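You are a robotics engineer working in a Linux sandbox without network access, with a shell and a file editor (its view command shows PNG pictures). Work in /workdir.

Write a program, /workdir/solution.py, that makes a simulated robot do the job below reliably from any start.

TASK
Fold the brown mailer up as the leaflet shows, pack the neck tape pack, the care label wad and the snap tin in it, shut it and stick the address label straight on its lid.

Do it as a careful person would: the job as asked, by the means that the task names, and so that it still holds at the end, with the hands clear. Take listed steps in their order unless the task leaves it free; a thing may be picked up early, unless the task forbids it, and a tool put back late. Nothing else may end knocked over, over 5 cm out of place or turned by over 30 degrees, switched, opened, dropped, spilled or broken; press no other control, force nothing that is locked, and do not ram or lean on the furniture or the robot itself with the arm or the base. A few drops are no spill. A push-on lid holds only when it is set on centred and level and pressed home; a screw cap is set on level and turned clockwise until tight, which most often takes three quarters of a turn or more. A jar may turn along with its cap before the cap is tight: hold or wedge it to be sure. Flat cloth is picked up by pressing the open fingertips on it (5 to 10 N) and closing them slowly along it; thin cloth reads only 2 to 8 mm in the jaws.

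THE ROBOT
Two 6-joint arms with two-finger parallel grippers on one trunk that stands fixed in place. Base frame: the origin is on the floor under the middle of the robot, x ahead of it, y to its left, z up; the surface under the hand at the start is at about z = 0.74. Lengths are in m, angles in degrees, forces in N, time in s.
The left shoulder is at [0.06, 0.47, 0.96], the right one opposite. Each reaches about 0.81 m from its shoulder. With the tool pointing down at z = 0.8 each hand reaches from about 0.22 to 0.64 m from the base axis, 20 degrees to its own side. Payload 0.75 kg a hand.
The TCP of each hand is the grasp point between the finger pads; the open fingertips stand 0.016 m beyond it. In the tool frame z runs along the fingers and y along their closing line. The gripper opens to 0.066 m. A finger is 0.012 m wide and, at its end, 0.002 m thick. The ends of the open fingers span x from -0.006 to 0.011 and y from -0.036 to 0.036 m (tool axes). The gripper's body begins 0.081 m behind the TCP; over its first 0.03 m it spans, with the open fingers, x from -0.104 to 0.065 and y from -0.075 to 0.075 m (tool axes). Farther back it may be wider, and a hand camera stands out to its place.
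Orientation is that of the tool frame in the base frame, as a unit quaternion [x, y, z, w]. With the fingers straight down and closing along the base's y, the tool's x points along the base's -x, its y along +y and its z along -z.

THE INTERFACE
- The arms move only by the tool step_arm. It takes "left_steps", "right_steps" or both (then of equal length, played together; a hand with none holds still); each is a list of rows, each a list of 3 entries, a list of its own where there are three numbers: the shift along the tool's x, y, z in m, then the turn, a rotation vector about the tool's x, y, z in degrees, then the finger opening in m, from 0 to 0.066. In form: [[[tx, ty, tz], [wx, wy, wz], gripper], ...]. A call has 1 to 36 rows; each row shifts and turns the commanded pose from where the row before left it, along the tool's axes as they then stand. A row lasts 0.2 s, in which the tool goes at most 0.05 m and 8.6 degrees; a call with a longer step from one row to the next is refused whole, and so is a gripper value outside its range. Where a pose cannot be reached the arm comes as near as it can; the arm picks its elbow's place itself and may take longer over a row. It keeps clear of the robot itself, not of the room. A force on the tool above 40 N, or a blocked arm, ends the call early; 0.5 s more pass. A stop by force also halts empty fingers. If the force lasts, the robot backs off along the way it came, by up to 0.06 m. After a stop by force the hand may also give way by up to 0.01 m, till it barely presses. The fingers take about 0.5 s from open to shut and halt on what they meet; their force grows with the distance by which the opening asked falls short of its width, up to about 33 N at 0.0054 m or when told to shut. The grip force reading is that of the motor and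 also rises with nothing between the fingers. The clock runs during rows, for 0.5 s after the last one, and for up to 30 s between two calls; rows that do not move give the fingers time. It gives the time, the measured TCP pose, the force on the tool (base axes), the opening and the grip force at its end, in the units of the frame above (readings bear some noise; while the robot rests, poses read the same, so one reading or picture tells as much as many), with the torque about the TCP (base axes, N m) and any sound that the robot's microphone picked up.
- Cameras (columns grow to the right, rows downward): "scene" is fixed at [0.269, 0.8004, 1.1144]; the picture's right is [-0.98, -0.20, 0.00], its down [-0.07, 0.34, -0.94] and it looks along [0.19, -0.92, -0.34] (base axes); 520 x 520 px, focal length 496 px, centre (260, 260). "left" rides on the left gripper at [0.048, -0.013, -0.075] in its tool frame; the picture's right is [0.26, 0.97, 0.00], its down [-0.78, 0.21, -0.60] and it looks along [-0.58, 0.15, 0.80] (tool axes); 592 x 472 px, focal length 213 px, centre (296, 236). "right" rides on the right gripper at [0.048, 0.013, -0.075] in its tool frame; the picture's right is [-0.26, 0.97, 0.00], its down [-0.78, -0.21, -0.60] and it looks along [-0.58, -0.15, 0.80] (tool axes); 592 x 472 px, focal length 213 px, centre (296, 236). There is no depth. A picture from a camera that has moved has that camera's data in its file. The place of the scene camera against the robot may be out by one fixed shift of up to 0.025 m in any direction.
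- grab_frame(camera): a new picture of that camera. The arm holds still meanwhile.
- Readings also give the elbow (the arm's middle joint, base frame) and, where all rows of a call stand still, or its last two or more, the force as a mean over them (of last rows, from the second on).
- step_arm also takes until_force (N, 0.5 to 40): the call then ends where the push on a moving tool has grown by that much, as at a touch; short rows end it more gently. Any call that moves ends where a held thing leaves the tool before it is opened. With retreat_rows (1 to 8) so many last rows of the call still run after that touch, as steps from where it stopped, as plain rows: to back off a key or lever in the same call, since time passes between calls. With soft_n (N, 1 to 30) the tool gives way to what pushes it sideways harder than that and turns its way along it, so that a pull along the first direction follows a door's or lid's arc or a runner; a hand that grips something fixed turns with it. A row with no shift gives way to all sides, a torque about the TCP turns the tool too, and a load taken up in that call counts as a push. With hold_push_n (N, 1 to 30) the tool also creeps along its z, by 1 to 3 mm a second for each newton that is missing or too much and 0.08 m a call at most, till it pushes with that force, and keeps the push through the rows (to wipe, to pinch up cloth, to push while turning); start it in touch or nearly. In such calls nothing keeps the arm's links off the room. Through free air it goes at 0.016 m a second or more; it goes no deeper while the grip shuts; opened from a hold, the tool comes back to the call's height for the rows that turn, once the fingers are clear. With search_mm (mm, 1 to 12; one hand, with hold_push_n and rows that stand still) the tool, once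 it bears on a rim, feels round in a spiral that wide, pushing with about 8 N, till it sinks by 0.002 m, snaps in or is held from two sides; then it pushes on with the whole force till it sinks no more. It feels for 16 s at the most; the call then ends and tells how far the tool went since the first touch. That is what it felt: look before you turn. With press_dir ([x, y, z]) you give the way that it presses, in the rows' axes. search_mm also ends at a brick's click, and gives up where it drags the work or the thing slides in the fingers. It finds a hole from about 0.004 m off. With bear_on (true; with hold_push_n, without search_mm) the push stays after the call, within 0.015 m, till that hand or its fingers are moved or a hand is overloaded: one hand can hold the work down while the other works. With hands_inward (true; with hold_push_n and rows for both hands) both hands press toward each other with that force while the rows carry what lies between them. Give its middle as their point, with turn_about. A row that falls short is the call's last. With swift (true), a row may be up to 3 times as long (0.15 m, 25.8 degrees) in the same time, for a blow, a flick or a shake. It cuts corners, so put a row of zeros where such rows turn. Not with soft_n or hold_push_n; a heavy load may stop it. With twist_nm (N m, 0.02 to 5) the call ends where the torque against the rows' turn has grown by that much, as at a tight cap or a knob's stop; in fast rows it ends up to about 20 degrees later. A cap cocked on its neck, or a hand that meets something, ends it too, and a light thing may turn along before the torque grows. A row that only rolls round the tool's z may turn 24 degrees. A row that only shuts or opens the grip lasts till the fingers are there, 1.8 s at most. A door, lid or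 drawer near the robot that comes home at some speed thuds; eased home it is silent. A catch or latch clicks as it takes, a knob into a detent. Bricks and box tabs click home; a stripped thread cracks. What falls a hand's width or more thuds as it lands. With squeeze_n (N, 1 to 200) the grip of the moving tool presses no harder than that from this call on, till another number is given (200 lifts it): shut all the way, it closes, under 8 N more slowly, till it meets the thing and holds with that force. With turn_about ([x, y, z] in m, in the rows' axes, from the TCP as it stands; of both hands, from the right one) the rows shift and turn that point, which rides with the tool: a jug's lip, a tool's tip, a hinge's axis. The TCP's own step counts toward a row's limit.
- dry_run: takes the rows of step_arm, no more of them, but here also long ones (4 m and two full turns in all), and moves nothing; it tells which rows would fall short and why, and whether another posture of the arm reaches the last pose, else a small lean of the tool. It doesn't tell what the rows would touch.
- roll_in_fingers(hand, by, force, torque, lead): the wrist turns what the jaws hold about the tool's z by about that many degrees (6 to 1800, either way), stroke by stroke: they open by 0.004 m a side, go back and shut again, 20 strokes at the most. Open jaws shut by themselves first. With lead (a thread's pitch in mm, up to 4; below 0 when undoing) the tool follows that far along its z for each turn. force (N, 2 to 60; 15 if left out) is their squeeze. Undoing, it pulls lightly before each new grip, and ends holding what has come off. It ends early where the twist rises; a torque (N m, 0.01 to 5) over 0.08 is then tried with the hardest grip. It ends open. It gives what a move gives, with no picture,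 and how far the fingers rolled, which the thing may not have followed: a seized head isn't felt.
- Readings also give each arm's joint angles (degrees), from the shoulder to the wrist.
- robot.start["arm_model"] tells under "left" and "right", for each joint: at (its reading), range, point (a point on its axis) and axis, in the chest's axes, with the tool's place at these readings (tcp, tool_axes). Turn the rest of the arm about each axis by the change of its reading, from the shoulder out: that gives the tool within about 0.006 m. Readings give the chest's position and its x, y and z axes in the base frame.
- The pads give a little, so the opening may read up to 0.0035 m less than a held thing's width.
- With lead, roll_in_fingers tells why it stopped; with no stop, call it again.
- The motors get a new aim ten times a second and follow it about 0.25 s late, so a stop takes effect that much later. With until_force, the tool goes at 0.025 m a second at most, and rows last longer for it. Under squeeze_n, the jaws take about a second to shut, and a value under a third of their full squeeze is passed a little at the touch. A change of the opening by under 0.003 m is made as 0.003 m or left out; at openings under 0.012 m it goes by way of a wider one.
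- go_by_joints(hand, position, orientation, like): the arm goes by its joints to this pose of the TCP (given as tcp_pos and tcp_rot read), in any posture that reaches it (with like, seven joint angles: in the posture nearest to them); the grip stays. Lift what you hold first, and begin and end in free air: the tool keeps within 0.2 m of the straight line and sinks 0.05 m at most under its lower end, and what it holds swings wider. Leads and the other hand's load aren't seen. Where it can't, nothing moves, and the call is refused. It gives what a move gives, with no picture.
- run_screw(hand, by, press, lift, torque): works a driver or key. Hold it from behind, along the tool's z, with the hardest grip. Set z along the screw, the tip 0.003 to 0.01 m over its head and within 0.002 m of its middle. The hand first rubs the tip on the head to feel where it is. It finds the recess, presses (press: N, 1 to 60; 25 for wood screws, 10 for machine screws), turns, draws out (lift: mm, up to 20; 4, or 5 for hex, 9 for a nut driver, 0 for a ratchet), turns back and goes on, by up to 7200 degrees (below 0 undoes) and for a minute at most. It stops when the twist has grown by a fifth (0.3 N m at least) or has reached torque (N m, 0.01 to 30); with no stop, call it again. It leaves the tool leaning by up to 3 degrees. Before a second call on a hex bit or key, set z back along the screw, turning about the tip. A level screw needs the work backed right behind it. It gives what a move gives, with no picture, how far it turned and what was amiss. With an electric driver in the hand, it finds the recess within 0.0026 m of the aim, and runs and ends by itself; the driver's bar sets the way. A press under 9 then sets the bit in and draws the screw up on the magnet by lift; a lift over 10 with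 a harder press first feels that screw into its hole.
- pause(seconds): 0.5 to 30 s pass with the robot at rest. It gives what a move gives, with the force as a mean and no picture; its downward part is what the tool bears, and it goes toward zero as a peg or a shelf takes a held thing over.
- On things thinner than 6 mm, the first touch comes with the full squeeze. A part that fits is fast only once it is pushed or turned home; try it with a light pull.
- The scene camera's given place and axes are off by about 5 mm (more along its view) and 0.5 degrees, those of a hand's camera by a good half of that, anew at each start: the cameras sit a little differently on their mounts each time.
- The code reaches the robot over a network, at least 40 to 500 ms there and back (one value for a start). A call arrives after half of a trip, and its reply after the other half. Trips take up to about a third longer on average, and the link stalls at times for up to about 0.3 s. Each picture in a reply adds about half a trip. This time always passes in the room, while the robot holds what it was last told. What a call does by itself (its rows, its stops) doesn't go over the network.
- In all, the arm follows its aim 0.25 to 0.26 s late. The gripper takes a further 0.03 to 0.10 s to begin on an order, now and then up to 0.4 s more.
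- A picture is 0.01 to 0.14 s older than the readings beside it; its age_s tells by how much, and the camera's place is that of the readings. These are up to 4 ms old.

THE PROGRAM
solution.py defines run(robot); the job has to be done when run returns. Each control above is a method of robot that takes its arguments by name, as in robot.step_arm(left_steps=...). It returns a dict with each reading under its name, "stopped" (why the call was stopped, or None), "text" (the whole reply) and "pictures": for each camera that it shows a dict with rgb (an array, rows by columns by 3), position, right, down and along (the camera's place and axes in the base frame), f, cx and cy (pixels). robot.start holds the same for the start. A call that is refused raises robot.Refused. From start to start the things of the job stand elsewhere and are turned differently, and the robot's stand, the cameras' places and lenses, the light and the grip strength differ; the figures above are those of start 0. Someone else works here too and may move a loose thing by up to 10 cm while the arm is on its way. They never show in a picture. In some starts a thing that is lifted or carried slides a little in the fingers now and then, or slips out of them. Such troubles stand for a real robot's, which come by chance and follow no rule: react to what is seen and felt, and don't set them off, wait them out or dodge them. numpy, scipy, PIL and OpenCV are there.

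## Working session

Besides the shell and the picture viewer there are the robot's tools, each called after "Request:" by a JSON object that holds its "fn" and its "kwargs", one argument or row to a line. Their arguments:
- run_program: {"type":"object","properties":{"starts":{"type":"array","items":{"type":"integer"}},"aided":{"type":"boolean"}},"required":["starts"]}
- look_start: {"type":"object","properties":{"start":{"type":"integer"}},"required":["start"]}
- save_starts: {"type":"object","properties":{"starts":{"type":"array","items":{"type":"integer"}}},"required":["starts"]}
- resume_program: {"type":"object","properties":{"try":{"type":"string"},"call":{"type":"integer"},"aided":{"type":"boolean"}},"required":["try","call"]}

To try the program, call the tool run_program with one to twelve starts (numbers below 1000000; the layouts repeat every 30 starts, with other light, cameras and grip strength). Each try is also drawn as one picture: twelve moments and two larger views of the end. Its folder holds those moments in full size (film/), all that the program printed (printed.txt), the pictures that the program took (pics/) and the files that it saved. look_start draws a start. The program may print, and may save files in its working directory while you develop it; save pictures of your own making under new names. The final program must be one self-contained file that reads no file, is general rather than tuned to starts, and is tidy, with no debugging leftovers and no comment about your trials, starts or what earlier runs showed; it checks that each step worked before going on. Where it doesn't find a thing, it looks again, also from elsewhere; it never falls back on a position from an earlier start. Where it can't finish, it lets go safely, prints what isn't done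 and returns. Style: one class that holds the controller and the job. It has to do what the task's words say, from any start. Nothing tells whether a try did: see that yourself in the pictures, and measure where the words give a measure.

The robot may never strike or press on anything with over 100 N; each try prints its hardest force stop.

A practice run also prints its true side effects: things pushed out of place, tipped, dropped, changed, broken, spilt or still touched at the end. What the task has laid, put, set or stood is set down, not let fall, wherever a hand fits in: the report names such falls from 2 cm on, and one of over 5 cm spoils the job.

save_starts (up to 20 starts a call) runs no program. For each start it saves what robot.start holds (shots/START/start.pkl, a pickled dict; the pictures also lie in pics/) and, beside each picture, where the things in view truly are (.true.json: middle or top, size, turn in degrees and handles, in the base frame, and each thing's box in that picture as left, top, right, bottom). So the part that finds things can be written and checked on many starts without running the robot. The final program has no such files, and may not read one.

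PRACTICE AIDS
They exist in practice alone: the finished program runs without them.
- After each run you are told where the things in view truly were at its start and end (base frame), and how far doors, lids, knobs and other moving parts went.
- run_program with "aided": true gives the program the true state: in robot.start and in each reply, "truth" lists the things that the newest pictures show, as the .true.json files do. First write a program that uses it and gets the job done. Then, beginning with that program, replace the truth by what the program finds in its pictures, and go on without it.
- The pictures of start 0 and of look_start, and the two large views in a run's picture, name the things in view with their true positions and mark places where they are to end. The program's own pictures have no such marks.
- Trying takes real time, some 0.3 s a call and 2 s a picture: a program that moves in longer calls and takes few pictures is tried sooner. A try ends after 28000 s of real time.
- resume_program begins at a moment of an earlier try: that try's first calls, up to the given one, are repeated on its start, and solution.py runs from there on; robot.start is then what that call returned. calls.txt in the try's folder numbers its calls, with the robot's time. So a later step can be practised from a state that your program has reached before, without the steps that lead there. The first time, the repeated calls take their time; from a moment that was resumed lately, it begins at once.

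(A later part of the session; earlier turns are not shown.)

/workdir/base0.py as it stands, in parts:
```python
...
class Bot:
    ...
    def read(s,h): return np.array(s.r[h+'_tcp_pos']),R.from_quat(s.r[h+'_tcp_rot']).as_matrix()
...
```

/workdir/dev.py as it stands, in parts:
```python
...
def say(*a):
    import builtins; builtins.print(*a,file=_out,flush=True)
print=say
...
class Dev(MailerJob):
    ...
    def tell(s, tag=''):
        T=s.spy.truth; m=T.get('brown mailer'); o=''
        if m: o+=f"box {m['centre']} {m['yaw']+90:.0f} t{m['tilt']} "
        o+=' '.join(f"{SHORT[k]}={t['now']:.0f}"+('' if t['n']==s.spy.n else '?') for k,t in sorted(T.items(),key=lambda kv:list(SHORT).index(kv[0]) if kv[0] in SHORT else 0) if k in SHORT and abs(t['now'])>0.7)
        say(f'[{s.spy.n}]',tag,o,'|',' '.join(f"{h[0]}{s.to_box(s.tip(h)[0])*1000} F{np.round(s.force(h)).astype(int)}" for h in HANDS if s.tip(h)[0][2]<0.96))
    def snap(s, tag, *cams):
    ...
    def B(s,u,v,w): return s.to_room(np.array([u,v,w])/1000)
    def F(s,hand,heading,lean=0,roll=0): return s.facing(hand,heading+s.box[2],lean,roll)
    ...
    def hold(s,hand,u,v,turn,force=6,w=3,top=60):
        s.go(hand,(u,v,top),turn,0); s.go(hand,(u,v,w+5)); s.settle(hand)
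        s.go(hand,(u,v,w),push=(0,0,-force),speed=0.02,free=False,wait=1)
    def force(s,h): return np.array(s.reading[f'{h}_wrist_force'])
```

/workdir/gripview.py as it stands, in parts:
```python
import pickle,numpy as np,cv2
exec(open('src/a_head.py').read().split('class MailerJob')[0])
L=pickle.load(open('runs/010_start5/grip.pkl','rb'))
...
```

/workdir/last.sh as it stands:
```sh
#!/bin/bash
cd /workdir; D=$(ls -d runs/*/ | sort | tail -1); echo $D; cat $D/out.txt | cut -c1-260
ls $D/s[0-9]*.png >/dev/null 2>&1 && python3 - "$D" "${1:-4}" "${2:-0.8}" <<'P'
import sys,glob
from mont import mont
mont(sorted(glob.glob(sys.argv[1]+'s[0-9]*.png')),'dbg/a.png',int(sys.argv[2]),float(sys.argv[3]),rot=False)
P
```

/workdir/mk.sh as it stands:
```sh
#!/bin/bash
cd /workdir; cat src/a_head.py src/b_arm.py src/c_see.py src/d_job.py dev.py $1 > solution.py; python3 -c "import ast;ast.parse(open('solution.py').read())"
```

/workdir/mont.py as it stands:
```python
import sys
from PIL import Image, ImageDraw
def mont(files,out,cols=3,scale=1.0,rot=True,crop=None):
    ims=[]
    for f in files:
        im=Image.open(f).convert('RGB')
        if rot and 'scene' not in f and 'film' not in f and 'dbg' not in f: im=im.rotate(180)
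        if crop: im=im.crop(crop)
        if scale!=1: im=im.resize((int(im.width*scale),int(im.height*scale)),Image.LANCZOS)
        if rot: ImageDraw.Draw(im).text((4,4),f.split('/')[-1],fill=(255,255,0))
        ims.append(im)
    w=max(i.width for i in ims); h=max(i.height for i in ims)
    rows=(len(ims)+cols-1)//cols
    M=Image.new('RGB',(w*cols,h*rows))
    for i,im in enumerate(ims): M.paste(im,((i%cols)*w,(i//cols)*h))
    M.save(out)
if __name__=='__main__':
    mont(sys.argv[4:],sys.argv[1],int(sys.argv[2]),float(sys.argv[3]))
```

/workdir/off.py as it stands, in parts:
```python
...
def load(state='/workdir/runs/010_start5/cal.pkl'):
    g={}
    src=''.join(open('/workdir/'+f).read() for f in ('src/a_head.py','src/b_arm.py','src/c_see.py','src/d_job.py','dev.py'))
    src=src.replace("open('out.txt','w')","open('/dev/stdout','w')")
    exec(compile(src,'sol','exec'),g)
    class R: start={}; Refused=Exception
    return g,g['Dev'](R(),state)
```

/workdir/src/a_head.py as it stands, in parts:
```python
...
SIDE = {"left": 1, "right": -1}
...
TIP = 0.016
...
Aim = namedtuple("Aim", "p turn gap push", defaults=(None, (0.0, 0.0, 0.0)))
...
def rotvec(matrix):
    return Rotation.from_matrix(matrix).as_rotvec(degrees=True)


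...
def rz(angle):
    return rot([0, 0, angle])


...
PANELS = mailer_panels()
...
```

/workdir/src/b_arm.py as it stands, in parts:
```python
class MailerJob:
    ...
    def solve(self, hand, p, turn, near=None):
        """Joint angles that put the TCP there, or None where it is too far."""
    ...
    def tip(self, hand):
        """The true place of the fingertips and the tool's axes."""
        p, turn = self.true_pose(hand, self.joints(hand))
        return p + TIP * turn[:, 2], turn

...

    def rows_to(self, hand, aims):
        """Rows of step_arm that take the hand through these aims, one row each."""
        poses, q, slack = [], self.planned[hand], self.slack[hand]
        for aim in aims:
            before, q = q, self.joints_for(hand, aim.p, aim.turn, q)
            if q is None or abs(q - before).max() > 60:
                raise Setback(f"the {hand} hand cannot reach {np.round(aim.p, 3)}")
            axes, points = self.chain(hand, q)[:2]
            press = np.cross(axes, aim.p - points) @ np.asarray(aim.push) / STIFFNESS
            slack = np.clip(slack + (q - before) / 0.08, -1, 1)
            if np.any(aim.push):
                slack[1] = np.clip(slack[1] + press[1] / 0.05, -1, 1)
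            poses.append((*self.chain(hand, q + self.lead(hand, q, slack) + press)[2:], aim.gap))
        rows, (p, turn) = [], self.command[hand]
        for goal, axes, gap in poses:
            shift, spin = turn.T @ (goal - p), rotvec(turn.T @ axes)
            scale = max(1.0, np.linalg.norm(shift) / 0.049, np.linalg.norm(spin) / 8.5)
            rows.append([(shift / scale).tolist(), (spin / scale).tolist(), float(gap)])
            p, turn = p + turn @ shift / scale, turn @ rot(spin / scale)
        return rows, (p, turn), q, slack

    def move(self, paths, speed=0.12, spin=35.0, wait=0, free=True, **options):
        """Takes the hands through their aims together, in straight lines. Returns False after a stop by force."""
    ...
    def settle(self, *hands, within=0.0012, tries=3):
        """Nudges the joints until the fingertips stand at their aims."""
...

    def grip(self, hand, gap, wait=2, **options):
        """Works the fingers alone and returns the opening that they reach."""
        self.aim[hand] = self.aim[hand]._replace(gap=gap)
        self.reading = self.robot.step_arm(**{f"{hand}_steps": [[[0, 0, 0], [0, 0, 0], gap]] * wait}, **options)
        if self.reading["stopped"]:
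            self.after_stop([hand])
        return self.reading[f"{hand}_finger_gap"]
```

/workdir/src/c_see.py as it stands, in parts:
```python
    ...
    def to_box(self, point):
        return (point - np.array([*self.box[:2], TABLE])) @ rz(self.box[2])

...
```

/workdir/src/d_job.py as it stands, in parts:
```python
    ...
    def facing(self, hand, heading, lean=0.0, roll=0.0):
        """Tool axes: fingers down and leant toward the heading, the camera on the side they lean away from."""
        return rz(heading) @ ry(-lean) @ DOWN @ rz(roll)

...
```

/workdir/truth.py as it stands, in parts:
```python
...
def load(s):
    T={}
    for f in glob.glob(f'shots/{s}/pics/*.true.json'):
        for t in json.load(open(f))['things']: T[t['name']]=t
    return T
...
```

Request:
{"fn": "resume_program", "kwargs": {
  "try": "010_start5",
  "call": 37,
  "aided": true
}}

```text
start 5: the program ran to its end; ended at 96 s after 31 calls; force stops 0; side effects: tp box front is still touched; picture: runs/014_start5/film.png
truly, at the start (base frame, m): brown mailer middle [0.35, 0.013, 0.741], turned -90.0 degrees; neck tape pack middle [0.432, 0.344, 0.756], turned 131.0 degrees; brown mailer inside top [0.354, 0.013, 0.743], turned -90.0 degrees; care label wad middle [0.531, 0.441, 0.757], turned 138.0 degrees; snap tin middle [0.48, 0.397, 0.757], turned 134.0 degrees; address label middle [0.355, -0.283, 0.816], turned -94.0 degrees; brown mailer front wall middle [0.263, 0.013, 0.741], turned to 0.0 degrees (shut 90.0, open 0.0); brown mailer right front ear middle [0.263, -0.102, 0.741], turned to -0.0 degrees (shut 90.0, open 0.0); trim board middle [0.481, 0.392, 0.744], turned 134.0 degrees; brown mailer right outer wall middle [0.35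, -0.112, 0.741], turned to -0.0 degrees (shut 90.0, open 0.0); brown mailer left front ear middle [0.264, 0.128, 0.741], turned to -0.0 degrees (shut 90.0, open 0.0); brown mailer right wall top middle [0.35, -0.147, 0.741], turned to 0.0 degrees (shut 90.0, open 0.0); brown mailer back wall middle [0.439, 0.013, 0.741], turned to -0.0 degrees (shut 90.0, open 0.0); brown mailer left outer wall middle [0.351, 0.138, 0.741], turned to -0.0 degrees (shut 90.0, open 0.0); brown mailer right back ear middle [0.437, -0.102, 0.741], turned to 0.0 degrees (shut 90.0, open 0.0); brown mailer right inner wall middle [0.35, -0.181, 0.741], turned to 0.0 degrees (shut 90.0, open 0.0)
truly, at the end (base frame, m): brown mailer middle [0.356, 0.014, 0.742], turned -90.0 degrees; neck tape pack middle [0.432, 0.344, 0.756], turned 131.0 degrees; brown mailer inside top [0.36, 0.014, 0.743], turned -90.0 degrees; care label wad middle [0.531, 0.441, 0.757], turned 138.0 degrees; snap tin middle [0.48, 0.397, 0.757], turned 134.0 degrees; address label middle [0.355, -0.283, 0.816], turned -94.0 degrees; brown mailer front wall middle [0.268, 0.015, 0.741], turned to 0.0 degrees (shut 90.0, open 0.0); brown mailer left front ear middle [0.27, 0.13, 0.742], turned to 0.0 degrees (shut 90.0, open 0.0); brown mailer left outer wall middle [0.357, 0.139, 0.742], turned to 0.0 degrees (shut 90.0, open 0.0); brown mailer right front ear middle [0.268, -0.1, 0.742], turned to 0.0 degrees (shut 90.0, open 0.0); brown mailer left wall top middle [0.357, 0.174, 0.742], turned to -0.0 degrees (shut 90.0, open 0.0); brown mailer left inner wall middle [0.357, 0.208, 0.742], turned to -0.0 degrees (shut 90.0, open 0.0); brown mailer right outer wall middle [0.355, -0.111, 0.742], turned to 0.0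 degrees (shut 90.0, open 0.0); brown mailer right wall top middle [0.354, -0.146, 0.742], turned to 0.0 degrees (shut 90.0, open 0.0); brown mailer left back ear middle [0.443, 0.128, 0.742], turned to 0.0 degrees (shut 90.0, open 0.0); brown mailer back wall middle [0.444, 0.014, 0.742], turned to -0.0 degrees (shut 90.0, open 0.0)
truly, parts that move: brown mailer front wall turns from 90 (shut) to 0 (open) degrees: 0 at the start, 0 to 0 on the way, 0 at the end; brown mailer right front ear turns from 90 (shut) to 0 (open) degrees: -0 at the start, -0 to -0 on the way, 0 at the end; brown mailer right outer wall turns from 90 (shut) to 0 (open) degrees: -0 at the start, -0 to -0 on the way, 0 at the end; brown mailer left front ear turns from 90 (shut) to 0 (open) degrees: -0 at the start, -0 to 11 on the way, 0 at the end; brown mailer right wall top turns from 90 (shut) to 0 (open) degrees: 0 at the start, 0 to 0 on the way, 0 at the end; brown mailer back wall turns from 90 (shut) to 0 (open) degrees: -0 at the start, -0 to -0 on the way, -0 at the end; brown mailer left outer wall turns from 90 (shut) to 0 (open) degrees: -0 at the start, -0 to -0 on the way, 0 at the end; brown mailer right back ear turns from 90 (shut) to 0 (open) degrees: 0 at the start, 0 to 0 on the way, 0 at the end
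```

```bash
cd /workdir && ./last.sh 5 0.65
```

```text
runs/014_start5/
[42] hold box [0.353, 0.016, 0.742] -1 t0  | r[-85.9 -16.1   8.9] F[-5 -8 12]
    finger [-80.5 160.2  62.4] [ 2.  -0.7  3. ]
    finger [-81.  158.6   7.1] [-3.2  4.2  5. ]
[46] above box [0.354, 0.017, 0.742] -1 t0  | l[-83.  147.5  21.5] F[ 4 -3 -7] r[-84.7 -15.2   8.9] F[-4 -5 10]
    finger [-81.9 160.6   2.7] [-4.9  3.1  7.1]
    finger [-81.7 160.6   2.5] [-8.9  6.8 13.6]
    finger [-78.6 154.1   2.9] [-2.1  2.9 -4.1]
    finger [-81.4 147.7   2.8] [-3.4  5.1  6. ]
    finger [-81.3 147.    2.4] [-3.8  9.   8.2]
    finger [-80.  146.    2.3] [-3.6 11.1  8.8]
    finger [-79.6 145.4   2.2] [-5.3 15.7 11.5]
    finger [-78.8 144.6   2.3] [-4.  15.4 10.6]
[55] in box [0.355, 0.016, 0.742] -1 t0  | l[-78.8 131.8  17.6] F[-4 15 11] r[-83.6 -15.1   8.8] F[-3 -6 12]
    finger [-80.5 144.    2.9] [ 0.4  7.9 -7.2]
[57] a4 box [0.355, 0.016, 0.742] -1 t0  | l[-80.5 131.2  18.2] F[ 0  8 -7] r[-83.4 -15.1   8.8] F[-4 -7 12]
    finger [-80.7 143.8   5.2] [ 4.2  5.6 -7.4]
[59] a8 box [0.355, 0.016, 0.742] -1 t0 lfe=3 | l[-80.7 130.9  20.5] F[ 4  6 -7] r[-83.4 -15.1   8.8] F[-4 -6 13]
    finger [-80.7 143.4  10.4] [ 5.5  7.7 -6.9]
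[61] a14 box [0.355, 0.016, 0.742] -1 t0 lfe=7 | l[-80.7 130.6  25.7] F[ 6  8 -7] r[-83.4 -15.1   8.8] F[-4 -6 13]
    finger [-80.3 142.7  13.8] [ 3.1  9.7 -5.1]
[63] a20 box [0.355, 0.016, 0.742] -1 t0 lfe=11 | l[-80.3 129.9  29.2] F[ 3 10 -5] r[-83.4 -15.1   8.8] F[-4 -6 12]
    finger [-82.5 118.2  30.5] [ 0.   1.8 -4.4]
[66] 45 box [0.356, 0.014, 0.742] 0 t0  | l[-82.5 105.3  45.8] F[ 0  2 -4] r[-82.5 -15.2   8.9] F[-2 -4  8]
    finger [-80.  128.9  11.5] [ 1.8 -2.3  2.6]
[68] back 15 box [0.356, 0.014, 0.742] 0 t0  | l[-80.  116.   26.8] F[ 2 -2  3] r[-82.5 -15.2   8.9] F[-2 -5 10]
```

View /workdir/dbg/a.png

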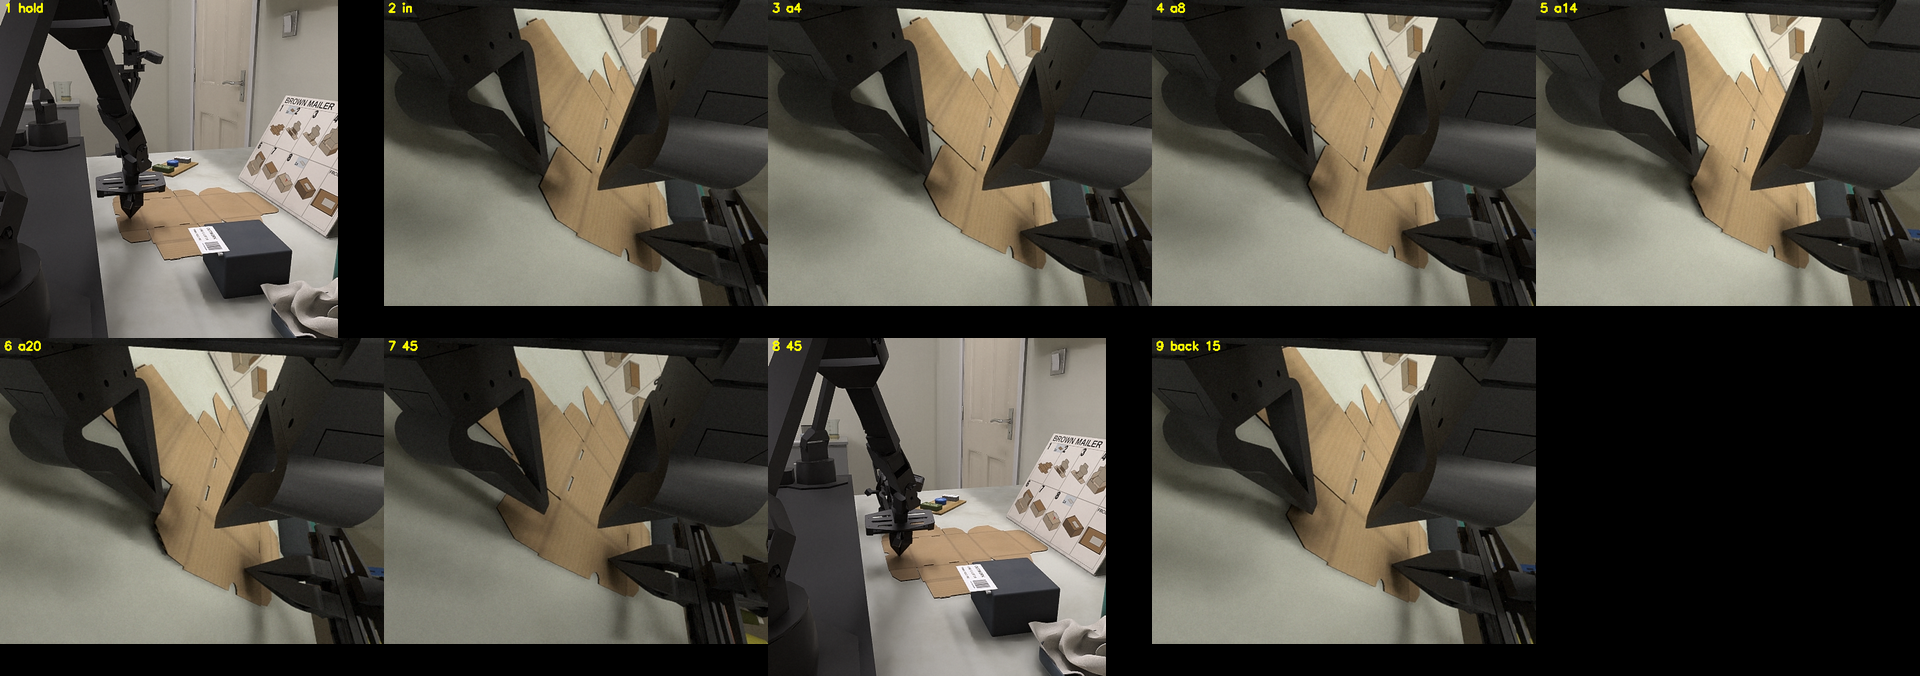

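```bash
cd /workdir && python3 - <<'P'
s=open('src/b_arm.py').read()
s=s.replace('''    def grip(self''','''    def relax(self, hand):
        """Takes the lead against friction out of the command, so that the joints do not creep."""
        self.slack[hand] = np.zeros(6)
        rows, self.command[hand] = self.rows_to(hand, [self.aim[hand]], still=True)[:2]
        self.reading = self.robot.step_arm(**{f"{hand}_steps": rows})

    def grip(self''')
s=s.replace("def rows_to(self, hand, aims):","def rows_to(self, hand, aims, still=False):").replace("if np.any(aim.push):","if np.any(aim.push) and not still:")
open('src/b_arm.py','w').write(s)
s=open('dev.py').read()
s=s.replace("speed=0.02,free=False,wait=1)\n    def force","speed=0.02,free=False,wait=1); s.relax(hand)\n    def force")
s+='''    def W(s,hand,heading,lean,at):
        c=[s.F(hand,heading,lean,r) for r in (90,-90)]
        return min(c,key=lambda R:abs(s.solve(hand,s.B(*at)-TIP*R[:,2],R)[[3,5]].sum()))
'''
open('dev.py','w').write(s)
P
cat > e6.py <<'P'
def run(robot):
    j=Dev(robot,'/workdir/runs/010_start5/cal.pkl')
    j.hold('right',10,-50,j.F('right',75,25),force=10,w=8); j.snap('hold')
    V=50
    W=j.W('left',0,14,(-125,V,0)); G=0.040
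    low=W[:,1]*-np.sign(W[2,1])*G/2
    def go(pts,**k):
        j.move({'left':[Aim(j.B(*p)-low,W,G) for p in pts]},**k)
        say('    finger',j.to_box(j.tip('left')[0]+low)*1000,j.force('left'))
    go([(-128,V,60)]); go([(-128,V,6)]); j.settle('left'); j.tell('above')
    go([(-128,V,-1)],speed=0.02,free=False,wait=1)
    w0=j.to_box(j.tip('left')[0]+low)[2]*1000
    go([(-115,V,w0-0.5)],speed=0.02,free=False,wait=1)
    j.snap('in','left')
    def arc(a,r): return (-56.6-r*np.cos(np.radians(a)),V,1.5+r*np.sin(np.radians(a)))
    go([arc(a,58) for a in (10,20,30)],speed=0.04,free=False,wait=0); j.snap(f'a30','left')
    if j.spy.truth['front wall']['now']<5: return
    go([arc(a,58) for a in (40,50,60)],speed=0.04,free=False,wait=0); j.snap(f'a60','left','scene')
    go([arc(60,75)],speed=0.04,free=False,wait=1); j.snap('off','left')
    j.reading=j.robot.pause(seconds=5); j.snap('5 s','left')
P
./mk.sh e6.py
```

```text
(no output)
```

Request:
{"fn": "resume_program", "kwargs": {
  "try": "010_start5",
  "call": 37,
  "aided": true
}}

```text
start 5: the program ran to its end; ended at 84 s after 17 calls; force stops 0; side effects: tp box is still touched; picture: runs/015_start5/film.png
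truly, at the start (base frame, m): brown mailer middle [0.35, 0.013, 0.741], turned -90.0 degrees; neck tape pack middle [0.432, 0.344, 0.756], turned 131.0 degrees; brown mailer inside top [0.354, 0.013, 0.743], turned -90.0 degrees; care label wad middle [0.531, 0.441, 0.757], turned 138.0 degrees; snap tin middle [0.48, 0.397, 0.757], turned 134.0 degrees; address label middle [0.355, -0.283, 0.816], turned -94.0 degrees; brown mailer front wall middle [0.263, 0.013, 0.741], turned to 0.0 degrees (shut 90.0, open 0.0); brown mailer right front ear middle [0.263, -0.102, 0.741], turned to -0.0 degrees (shut 90.0, open 0.0); trim board middle [0.481, 0.392, 0.744], turned 134.0 degrees; brown mailer right outer wall middle [0.35, -0.112, 0.741], turned to -0.0 degrees (shut 90.0, open 0.0); brown mailer left front ear middle [0.264, 0.128, 0.741], turned to -0.0 degrees (shut 90.0, open 0.0); brown mailer right wall top middle [0.35, -0.147, 0.741], turned to 0.0 degrees (shut 90.0, open 0.0); brown mailer back wall middle [0.439, 0.013, 0.741], turned to -0.0 degrees (shut 90.0, open 0.0); brown mailer left outer wall middle [0.351, 0.138, 0.741], turned to -0.0 degrees (shut 90.0, open 0.0); brown mailer right back ear middle [0.437, -0.102, 0.741], turned to 0.0 degrees (shut 90.0, open 0.0); brown mailer right inner wall middle [0.35, -0.181, 0.741], turned to 0.0 degrees (shut 90.0, open 0.0)
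truly, at the end (base frame, m): brown mailer middle [0.35, 0.012, 0.741], turned -90.0 degrees; neck tape pack middle [0.432, 0.344, 0.756], turned 131.0 degrees; address label middle [0.355, -0.283, 0.816], turned -94.0 degrees; brown mailer right outer wall middle [0.35, -0.113, 0.742], turned to 0.0 degrees (shut 90.0, open 0.0); brown mailer front wall middle [0.262, 0.012, 0.742], turned to 0.0 degrees (shut 90.0, open 0.0); brown mailer back wall middle [0.438, 0.012, 0.741], turned to -0.0 degrees (shut 90.0, open 0.0); brown mailer right back ear middle [0.437, -0.103, 0.742], turned to 0.0 degrees (shut 90.0, open 0.0); brown mailer left front ear middle [0.264, 0.127, 0.742], turned to 0.0 degrees (shut 90.0, open 0.0); brown mailer right wall top middle [0.35, -0.148, 0.742], turned to -0.0 degrees (shut 90.0, open 0.0); brown mailer right front ear middle [0.263, -0.103, 0.742], turned to 0.0 degrees (shut 90.0, open 0.0); brown mailer right inner wall middle [0.35, -0.182, 0.742], turned to -0.0 degrees (shut 90.0, open 0.0); brown mailer left outer wall middle [0.351, 0.137, 0.741], turned to -0.0 degrees (shut 90.0, open 0.0); brown mailer left wall top middle [0.351, 0.172, 0.742], turned to 0.0 degrees (shut 90.0, open 0.0); brown mailer right lid wing middle [0.525, -0.094, 0.742], turned to 0.0 degrees (shut 90.0, open 0.0); brown mailer lid middle [0.525, 0.012, 0.741], turned to 0.0 degrees (shut 90.0, open 0.0); brown mailer left inner wall middle [0.351, 0.206, 0.742], turned to -0.0 degrees (shut 90.0, open 0.0)
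truly, parts that move: brown mailer front wall turns from 90 (shut) to 0 (open) degrees: 0 at the start, 0 to 0 on the way, 0 at the end; brown mailer right front ear turns from 90 (shut) to 0 (open) degrees: -0 at the start, -0 to -0 on the way, 0 at the end; brown mailer right outer wall turns from 90 (shut) to 0 (open) degrees: -0 at the start, -0 to -0 on the way, 0 at the end; brown mailer left front ear turns from 90 (shut) to 0 (open) degrees: -0 at the start, -0 to -0 on the way, 0 at the end; brown mailer right wall top turns from 90 (shut) to 0 (open) degrees: 0 at the start, 0 to 0 on the way, -0 at the end; brown mailer back wall turns from 90 (shut) to 0 (open) degrees: -0 at the start, -0 to -0 on the way, -0 at the end; brown mailer left outer wall turns from 90 (shut) to 0 (open) degrees: -0 at the start, -0 to -0 on the way, -0 at the end; brown mailer right back ear turns from 90 (shut) to 0 (open) degrees: 0 at the start, 0 to 0 on the way, 0 at the end
```

```bash
cd /workdir && ./last.sh 4 0.65
```

```text
runs/015_start5/
[44] hold box [0.35, 0.013, 0.741] 0 t0  | r[  8.9 -49.5   8.7] F[3 8 9]
    finger [-126.5   50.2   61. ] [-1.7  7.8  1.7]
  text 46 left hand out of reach, approached as far as the arm can: row 3 (row 3: the arm would meet the robot's body; short by 0.017 m and 0.0 degrees)
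    finger [-128.3   50.3   23.3] [ 0.8 -2.2  2.8]
  text 47 left hand out of reach, approached as far as the arm can: row 1 (row 1: the arm would meet the robot's body; short by 0.008 m and 0.0 degrees)
[49] above box [0.35, 0.012, 0.741] 0 t0  | l[-108.7   51.5   26.5] F[ 0 -2  3] r[  8.7 -50.3   8.7] F[2 5 8]
  text 50 left hand out of reach, approached as far as the arm can: row 1 (row 1: the arm would meet the robot's body; short by 0.003 m and 0.0 degrees)
    finger [-128.1   51.6   21.5] [ 0.4 -2.   2.3]
    finger [-114.7   49.8   52.4] [ 0.  -0.9 -3.7]
[52] in box [0.35, 0.012, 0.741] 0 t0  | l[-95.3  49.8  57.2] F[ 0 -1 -4] r[  8.7 -50.3   8.7] F[1 5 7]
    finger [-105.5   50.2   61.9] [-1.   1.1 -5.1]
[54] a30 box [0.35, 0.012, 0.741] 0 t0  | l[-86.1  50.2  66.7] F[-1  1 -5] r[  8.4 -50.7   8.4] F[1 4 7]
```

View /workdir/dbg/a.png

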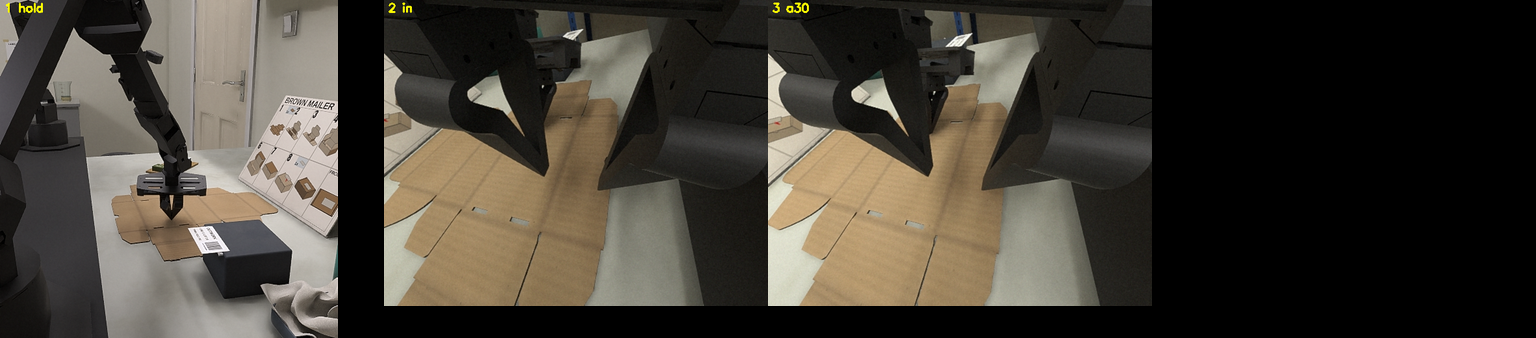

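```bash
cd /workdir && cat > e7.py <<'P'
import re
def run(robot):
    j=Dev(robot,'/workdir/runs/010_start5/cal.pkl')
    first=True
    for h,y in (('left',0.06),('left',0.25),('right',-0.06)):
      for z in (0.742,0.80,0.86):
        o=[]
        for heading,lean,roll in ((0,0,0),(0,0,90),(0,15,90),(0,30,90),(0,45,90),(0,-20,90),(-90,30,0),(-90,30,90)):
            R=j.facing(h,heading*SIDE[h],lean,roll*SIDE[h]); p,T=j.command[h]
            g=np.array([0.34,y,z])-TIP*R[:,2]
            rows=[[(T.T@(g+(0,0,0.1)-p)).tolist(),rotvec(T.T@R).tolist(),0.04],[(R.T@(0,0,-0.1)).tolist(),[0,0,0],0.04]]+[[(R.T@(-0.006,0,0)).tolist(),[0,0,0],0.04]]*34
            r=robot.dry_run(**{h+'_steps':rows})
            if first: say(r['text'][:700], list(r)); first=False
            m=re.search(r'rows? (\d+)[^(]*\(([^;]*)',r['text'])
            o.append(f"{340-6*(int(m.group(1))-2)}{'b' if 'body' in m.group(2) else '?'}" if m else '-')
        say(h,y,z,o)
P
./mk.sh e7.py
```

```text
(no output)
```

Request:
{"fn": "resume_program", "kwargs": {
  "try": "010_start5",
  "call": 37
}}

```text
start 5: the program ran to its end; ended at 75 s after 72 calls; force stops 0; side effects: none; picture: runs/016_start5/film.png
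truly, at the start (base frame, m): brown mailer middle [0.35, 0.013, 0.741], turned -90.0 degrees; neck tape pack middle [0.432, 0.344, 0.756], turned 131.0 degrees; brown mailer inside top [0.354, 0.013, 0.743], turned -90.0 degrees; care label wad middle [0.531, 0.441, 0.757], turned 138.0 degrees; snap tin middle [0.48, 0.397, 0.757], turned 134.0 degrees; address label middle [0.355, -0.283, 0.816], turned -94.0 degrees; brown mailer front wall middle [0.263, 0.013, 0.741], turned to 0.0 degrees (shut 90.0, open 0.0); brown mailer right front ear middle [0.263, -0.102, 0.741], turned to -0.0 degrees (shut 90.0, open 0.0); trim board middle [0.481, 0.392, 0.744], turned 134.0 degrees; brown mailer right outer wall middle [0.35, -0.112, 0.741], turned to -0.0 degrees (shut 90.0, open 0.0); brown mailer left front ear middle [0.264, 0.128, 0.741], turned to -0.0 degrees (shut 90.0, open 0.0); brown mailer right wall top middle [0.35, -0.147, 0.741], turned to 0.0 degrees (shut 90.0, open 0.0); brown mailer back wall middle [0.439, 0.013, 0.741], turned to -0.0 degrees (shut 90.0, open 0.0); brown mailer left outer wall middle [0.351, 0.138, 0.741], turned to -0.0 degrees (shut 90.0, open 0.0); brown mailer right back ear middle [0.437, -0.102, 0.741], turned to 0.0 degrees (shut 90.0, open 0.0); brown mailer right inner wall middle [0.35, -0.181, 0.741], turned to 0.0 degrees (shut 90.0, open 0.0)
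truly, at the end (base frame, m): brown mailer middle [0.35, 0.013, 0.741], turned -90.0 degrees; neck tape pack middle [0.432, 0.344, 0.756], turned 131.0 degrees; brown mailer inside top [0.354, 0.013, 0.743], turned -90.0 degrees; care label wad middle [0.531, 0.441, 0.757], turned 138.0 degrees; snap tin middle [0.48, 0.397, 0.757], turned 134.0 degrees; address label middle [0.355, -0.283, 0.816], turned -94.0 degrees; label feeder middle [0.416, -0.287, 0.777], turned -94.0 degrees; pressing cloth middle [0.471, -0.458, 0.762], its own corners [[0.421, -0.541, 0.75], [0.525, -0.533, 0.748], [0.528, -0.384, 0.767], [0.392, -0.395, 0.796]], 35% lying open; trim board middle [0.481, 0.392, 0.744], turned 134.0 degrees; brown mailer left inner wall middle [0.351, 0.207, 0.741], turned to 0.0 degrees (shut 90.0, open 0.0); cloth dish middle [0.47, -0.47, 0.752], turned -90.0 degrees; brown mailer right inner wall middle [0.35, -0.181, 0.741], turned to 0.0 degrees (shut 90.0, open 0.0); brown mailer left wall top middle [0.351, 0.173, 0.741], turned to 0.0 degrees (shut 90.0, open 0.0); brown mailer right wall top middle [0.35, -0.147, 0.741], turned to 0.0 degrees (shut 90.0, open 0.0); brown mailer left outer wall middle [0.351, 0.138, 0.741], turned to -0.0 degrees (shut 90.0, open 0.0); brown mailer right outer wall middle [0.35, -0.112, 0.741], turned to -0.0 degrees (shut 90.0, open 0.0)
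truly, parts that move: brown mailer front wall turns from 90 (shut) to 0 (open) degrees: 0 at the start, 0 to 0 on the way, 0 at the end; brown mailer right front ear turns from 90 (shut) to 0 (open) degrees: -0 at the start, -0 to -0 on the way, -0 at the end; brown mailer right outer wall turns from 90 (shut) to 0 (open) degrees: -0 at the start, -0 to -0 on the way, -0 at the end; brown mailer left front ear turns from 90 (shut) to 0 (open) degrees: -0 at the start, -0 to -0 on the way, -0 at the end; brown mailer right wall top turns from 90 (shut) to 0 (open) degrees: 0 at the start, 0 to 0 on the way, 0 at the end; brown mailer back wall turns from 90 (shut) to 0 (open) degrees: -0 at the start, -0 to -0 on the way, -0 at the end; brown mailer left outer wall turns from 90 (shut) to 0 (open) degrees: -0 at the start, -0 to -0 on the way, -0 at the end; brown mailer right back ear turns from 90 (shut) to 0 (open) degrees: 0 at the start, 0 to 0 on the way, 0 at the end
```

```bash
cd /workdir && cat runs/016_start5/out.txt
```

```text
left hand would fall short: row 20, 21, 22, 23, 24, 25, 26, 27, 28, 29, 30, 31, 32, 33, 34, 35, 36 (row 20: the arm would meet the robot's body; short by 0.006 m and 0.0 degrees; no clear posture reaches the last pose from here) ['stopped', 'text', 'left hand would fall short', 'pictures']
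left 0.06 0.742 ['232b', '250b', '274b', '292b', '322b', '178b', '250b', '334?']
left 0.06 0.8 ['190b', '190b', '202b', '220b', '304b', '172b', '196b', '196b']
left 0.06 0.86 ['-', '-', '-', '-', '-', '-', '-', '-']
left 0.25 0.742 ['232b', '250b', '274b', '292b', '316b', '178b', '250b', '346?']
left 0.25 0.8 ['190b', '190b', '202b', '220b', '304b', '178b', '196b', '346?']
left 0.25 0.86 ['-', '-', '-', '-', '-', '-', '-', '340?']
right -0.06 0.742 ['232b', '250b', '274b', '292b', '322b', '178b', '250b', '340?']
right -0.06 0.8 ['190b', '190b', '202b', '220b', '304b', '172b', '196b', '196b']
right -0.06 0.86 ['-', '-', '-', '-', '-', '-', '-', '-']
```

```bash
cd /workdir && cat > e6.py <<'P'
def run(robot):
    j=Dev(robot,'/workdir/runs/010_start5/cal.pkl')
    j.hold('right',-80,-30,j.F('right',90,25),force=10,w=8); j.snap('hold')
    U=-78
    W=j.F('left',-90,14,-90); G=0.040
    low=W[:,1]*-np.sign(W[2,1])*G/2
    def go(pts,**k):
        j.move({'left':[Aim(j.B(*p)-low,W,G) for p in pts]},**k)
        say('    finger',j.to_box(j.tip('left')[0]+low)*1000,j.force('left'))
    go([(U,150,60)]); go([(U,150,6)]); j.settle('left'); j.tell('above')
    go([(U,150,0)],speed=0.02,free=False,wait=1)
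    w0=j.to_box(j.tip('left')[0]+low)[2]*1000
    go([(U,138,w0-0.3)],speed=0.02,free=False,wait=1)
    j.snap('in','left')
    def arc(a,r): return (U,90+r*np.cos(np.radians(a)),1.5+r*np.sin(np.radians(a)))
    go([arc(a,48) for a in (10,20,30)],speed=0.04,free=False,wait=0); j.snap(f'a30','left')
    if j.spy.truth['left front ear']['now']<5: return
    go([arc(a,48) for a in (40,50,60)],speed=0.04,free=False,wait=0); j.snap(f'a60','left','scene')
    go([arc(60,68)],speed=0.04,free=False,wait=1); j.snap('off','left')
    j.reading=j.robot.pause(seconds=5); j.snap('5 s','left')
P
./mk.sh e6.py
```

```text
(no output)
```

Request:
{"fn": "resume_program", "kwargs": {
  "try": "010_start5",
  "call": 37,
  "aided": true
}}

```text
start 5: the program ran to its end; ended at 92 s after 22 calls; force stops 0; side effects: tp box front is still touched; picture: runs/017_start5/film.png
truly, at the start (base frame, m): brown mailer middle [0.35, 0.013, 0.741], turned -90.0 degrees; neck tape pack middle [0.432, 0.344, 0.756], turned 131.0 degrees; brown mailer inside top [0.354, 0.013, 0.743], turned -90.0 degrees; care label wad middle [0.531, 0.441, 0.757], turned 138.0 degrees; snap tin middle [0.48, 0.397, 0.757], turned 134.0 degrees; address label middle [0.355, -0.283, 0.816], turned -94.0 degrees; brown mailer front wall middle [0.263, 0.013, 0.741], turned to 0.0 degrees (shut 90.0, open 0.0); brown mailer right front ear middle [0.263, -0.102, 0.741], turned to -0.0 degrees (shut 90.0, open 0.0); trim board middle [0.481, 0.392, 0.744], turned 134.0 degrees; brown mailer right outer wall middle [0.35, -0.112, 0.741], turned to -0.0 degrees (shut 90.0, open 0.0); brown mailer left front ear middle [0.264, 0.128, 0.741], turned to -0.0 degrees (shut 90.0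, open 0.0); brown mailer right wall top middle [0.35, -0.147, 0.741], turned to 0.0 degrees (shut 90.0, open 0.0); brown mailer back wall middle [0.439, 0.013, 0.741], turned to -0.0 degrees (shut 90.0, open 0.0); brown mailer left outer wall middle [0.351, 0.138, 0.741], turned to -0.0 degrees (shut 90.0, open 0.0); brown mailer right back ear middle [0.437, -0.102, 0.741], turned to 0.0 degrees (shut 90.0, open 0.0); brown mailer right inner wall middle [0.35, -0.181, 0.741], turned to 0.0 degrees (shut 90.0, open 0.0)
truly, at the end (base frame, m): brown mailer middle [0.35, 0.013, 0.742], turned -90.0 degrees; neck tape pack middle [0.432, 0.344, 0.756], turned 131.0 degrees; brown mailer inside top [0.354, 0.013, 0.743], turned -90.0 degrees; care label wad middle [0.531, 0.441, 0.757], turned 138.0 degrees; snap tin middle [0.48, 0.397, 0.757], turned 134.0 degrees; address label middle [0.355, -0.283, 0.816], turned -94.0 degrees; brown mailer front wall middle [0.263, 0.013, 0.741], turned to -0.0 degrees (shut 90.0, open 0.0); brown mailer left front ear middle [0.264, 0.126, 0.752], turned to 24.8 degrees (shut 90.0, open 0.0); brown mailer right front ear middle [0.263, -0.102, 0.742], turned to 0.0 degrees (shut 90.0, open 0.0); brown mailer left outer wall middle [0.351, 0.138, 0.742], turned to -0.0 degrees (shut 90.0, open 0.0); brown mailer right outer wall middle [0.35, -0.112, 0.742], turned to 0.0 degrees (shut 90.0, open 0.0); brown mailer left wall top middle [0.351, 0.173, 0.742], turned to -0.0 degrees (shut 90.0, open 0.0); brown mailer left inner wall middle [0.351, 0.207, 0.742], turned to -0.0 degrees (shut 90.0, open 0.0); brown mailer right wall top middle [0.35, -0.147, 0.742], turned to -0.0 degrees (shut 90.0, open 0.0); brown mailer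 back wall middle [0.438, 0.013, 0.742], turned to -0.0 degrees (shut 90.0, open 0.0); brown mailer right inner wall middle [0.35, -0.181, 0.742], turned to -0.0 degrees (shut 90.0, open 0.0)
truly, parts that move: brown mailer front wall turns from 90 (shut) to 0 (open) degrees: 0 at the start, 0 to 0 on the way, -0 at the end; brown mailer right front ear turns from 90 (shut) to 0 (open) degrees: -0 at the start, -0 to -0 on the way, 0 at the end; brown mailer right outer wall turns from 90 (shut) to 0 (open) degrees: -0 at the start, -0 to -0 on the way, 0 at the end; brown mailer left front ear turns from 90 (shut) to 0 (open) degrees: -0 at the start, -0 to 54.5 on the way, 24.8 at the end; brown mailer right wall top turns from 90 (shut) to 0 (open) degrees: 0 at the start, 0 to 0 on the way, -0 at the end; brown mailer back wall turns from 90 (shut) to 0 (open) degrees: -0 at the start, -0 to -0 on the way, -0 at the end; brown mailer left outer wall turns from 90 (shut) to 0 (open) degrees: -0 at the start, -0 to -0 on the way, -0 at the end; brown mailer right back ear turns from 90 (shut) to 0 (open) degrees: 0 at the start, 0 to 0 on the way, -0 at the end
```

```bash
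cd /workdir && ./last.sh 4 0.65
```

```text
runs/017_start5/
[45] hold box [0.35, 0.013, 0.742] 0 t0  | r[-79.7 -34.1   8.6] F[ 0 -4 13]
    finger [-78.3 149.   59.9] [-3.9  6.3  2.4]
    finger [-78.6 149.4   6.4] [ 2.6 -1.3  1.9]
[47] above box [0.35, 0.013, 0.742] 0 t0  | l[-78.6 130.   11.2] F[ 3 -1  2] r[-79.5 -34.    8.8] F[ 0 -3 10]
    finger [-79.4 150.1   1. ] [-1.   3.9 12.3]
    finger [-76.7 140.7   1.3] [-6.1 11.8  7.1]
[50] in box [0.35, 0.013, 0.742] 0 t0  | l[-76.7 121.3   6.1] F[-6 12  7] r[-79.6 -34.    8.7] F[ 1 -4 10]
    finger [-77.  136.7  20.9] [-1.3  7.7 -5.5]
[52] a30 box [0.35, 0.013, 0.742] 0 t0 lfe=22 | l[-77.  117.3  25.7] F[-1  8 -6] r[-79.6 -34.1   8.7] F[ 0 -4 10]
    finger [-76.7 119.7  43.7] [-6.1 14.3  8.1]
[55] a60 box [0.35, 0.013, 0.742] 0 t0 lfe=54 | l[-76.7 100.3  48.5] F[-6 14  8] r[-79.6 -34.2   8.6] F[ 1 -3 10]
    finger [-76.8 123.7  60.1] [ 3.5 -7.  -4.5]
[57] off box [0.35, 0.013, 0.742] 0 t0 lfe=25 | l[-76.8 104.3  64.9] F[ 4 -7 -4] r[-79.6 -34.    8.7] F[ 0 -3 11]
[59] 5 s box [0.35, 0.013, 0.742] 0 t0 lfe=25 | l[-77.  105.6  65.4] F[ 3 -4 -5] r[-79.6 -34.    8.7] F[ 1 -3 10]
```

View /workdir/dbg/a.png

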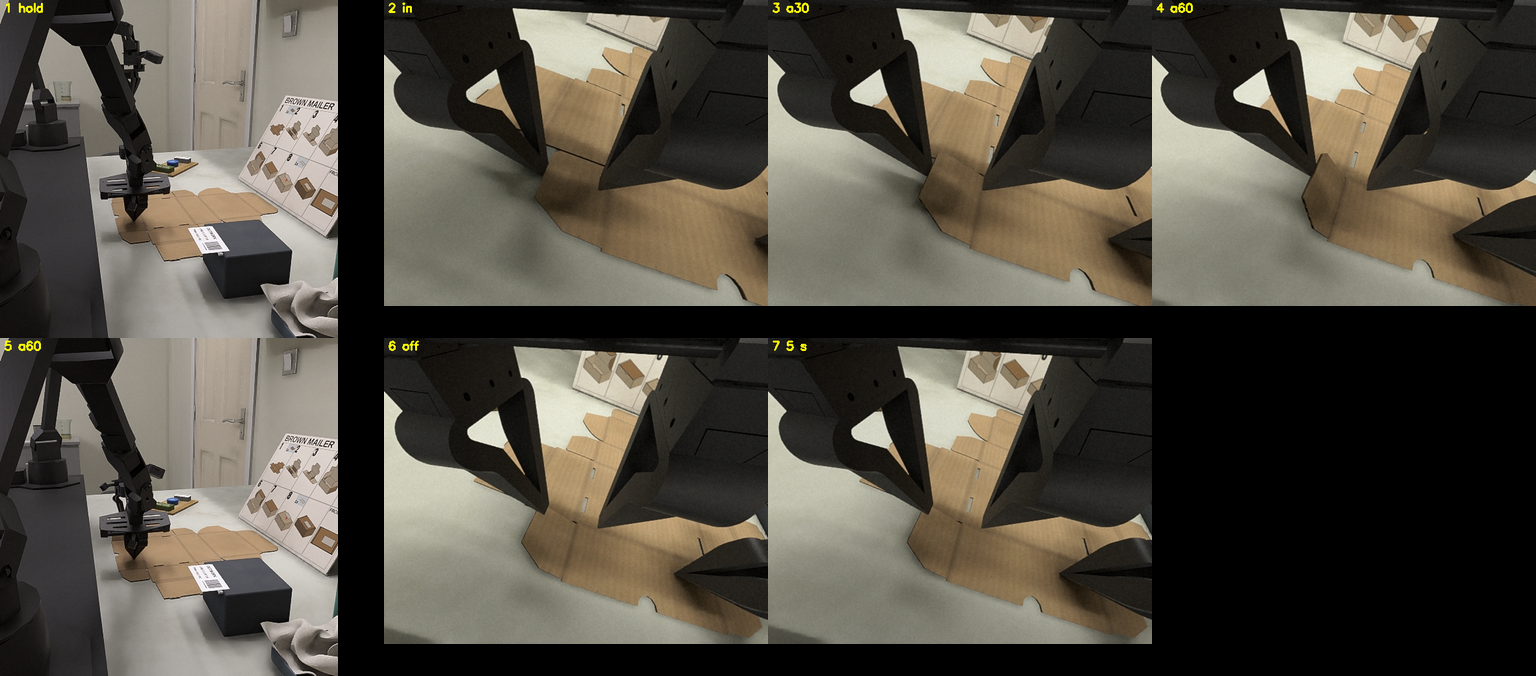

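```bash
cd /workdir && cat > lay.py <<'P'
import json,glob,numpy as np,cv2
exec(open('src/a_head.py').read().split('class MailerJob')[0])
def things(s):
    T={}
    for f in glob.glob(f'shots/{s}/pics/*.true.json'):
        d=json.load(open(f))
        for t in (d if isinstance(d,list) else d.get('things',d.get('truth',[]))): T[t['name']]=t
    return T
if __name__=='__main__':
  ims=[];names=set()
  for s in range(20):
    T=things(s); names|=set(T)
    im=np.full((330,480,3),255,np.uint8)
    def px(p): p=np.asarray(p); return np.round(np.stack([240-p[...,1]*400,330-(p[...,0]-0.05)*400],-1)).astype(np.int32)
    m=T['brown mailer']
    for P in PANELS.values(): cv2.polylines(im,[px(P.outline@rz(m['yaw']+90)[:2,:2].T+m['centre'][:2])],True,(40,100,160))
    for n,t in T.items():
        if n.startswith('brown') or 'size' not in t: continue
        c=np.array([[1,1],[1,-1],[-1,-1],[-1,1]])*np.array(t['size'][:2])/2
        cv2.polylines(im,[px(c@rz(t.get('yaw',0))[:2,:2].T+t['centre'][:2])],True,(0,0,0))
    cv2.line(im,tuple(px([0.15,1])),tuple(px([0.15,-1])),(0,0,255))
    for y in(.47,-.47): cv2.circle(im,tuple(px([0.06,y])),240,(0,200,0))
    cv2.putText(im,f"{s} {m['centre'][:2]} {m['yaw']+90:.0f}",(5,15),0,0.5,(0,0,0))
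    ims.append(im)
  print([n for n in names if not n.startswith('brown')])
  cv2.imwrite('dbg/a.png',np.vstack([np.hstack(ims[i:i+4]) for i in range(0,20,4)]))
P
python3 lay.py
```

```text
['snap tin', 'address label', 'neck tape pack', 'label feeder', 'trim board', 'care label wad']
```

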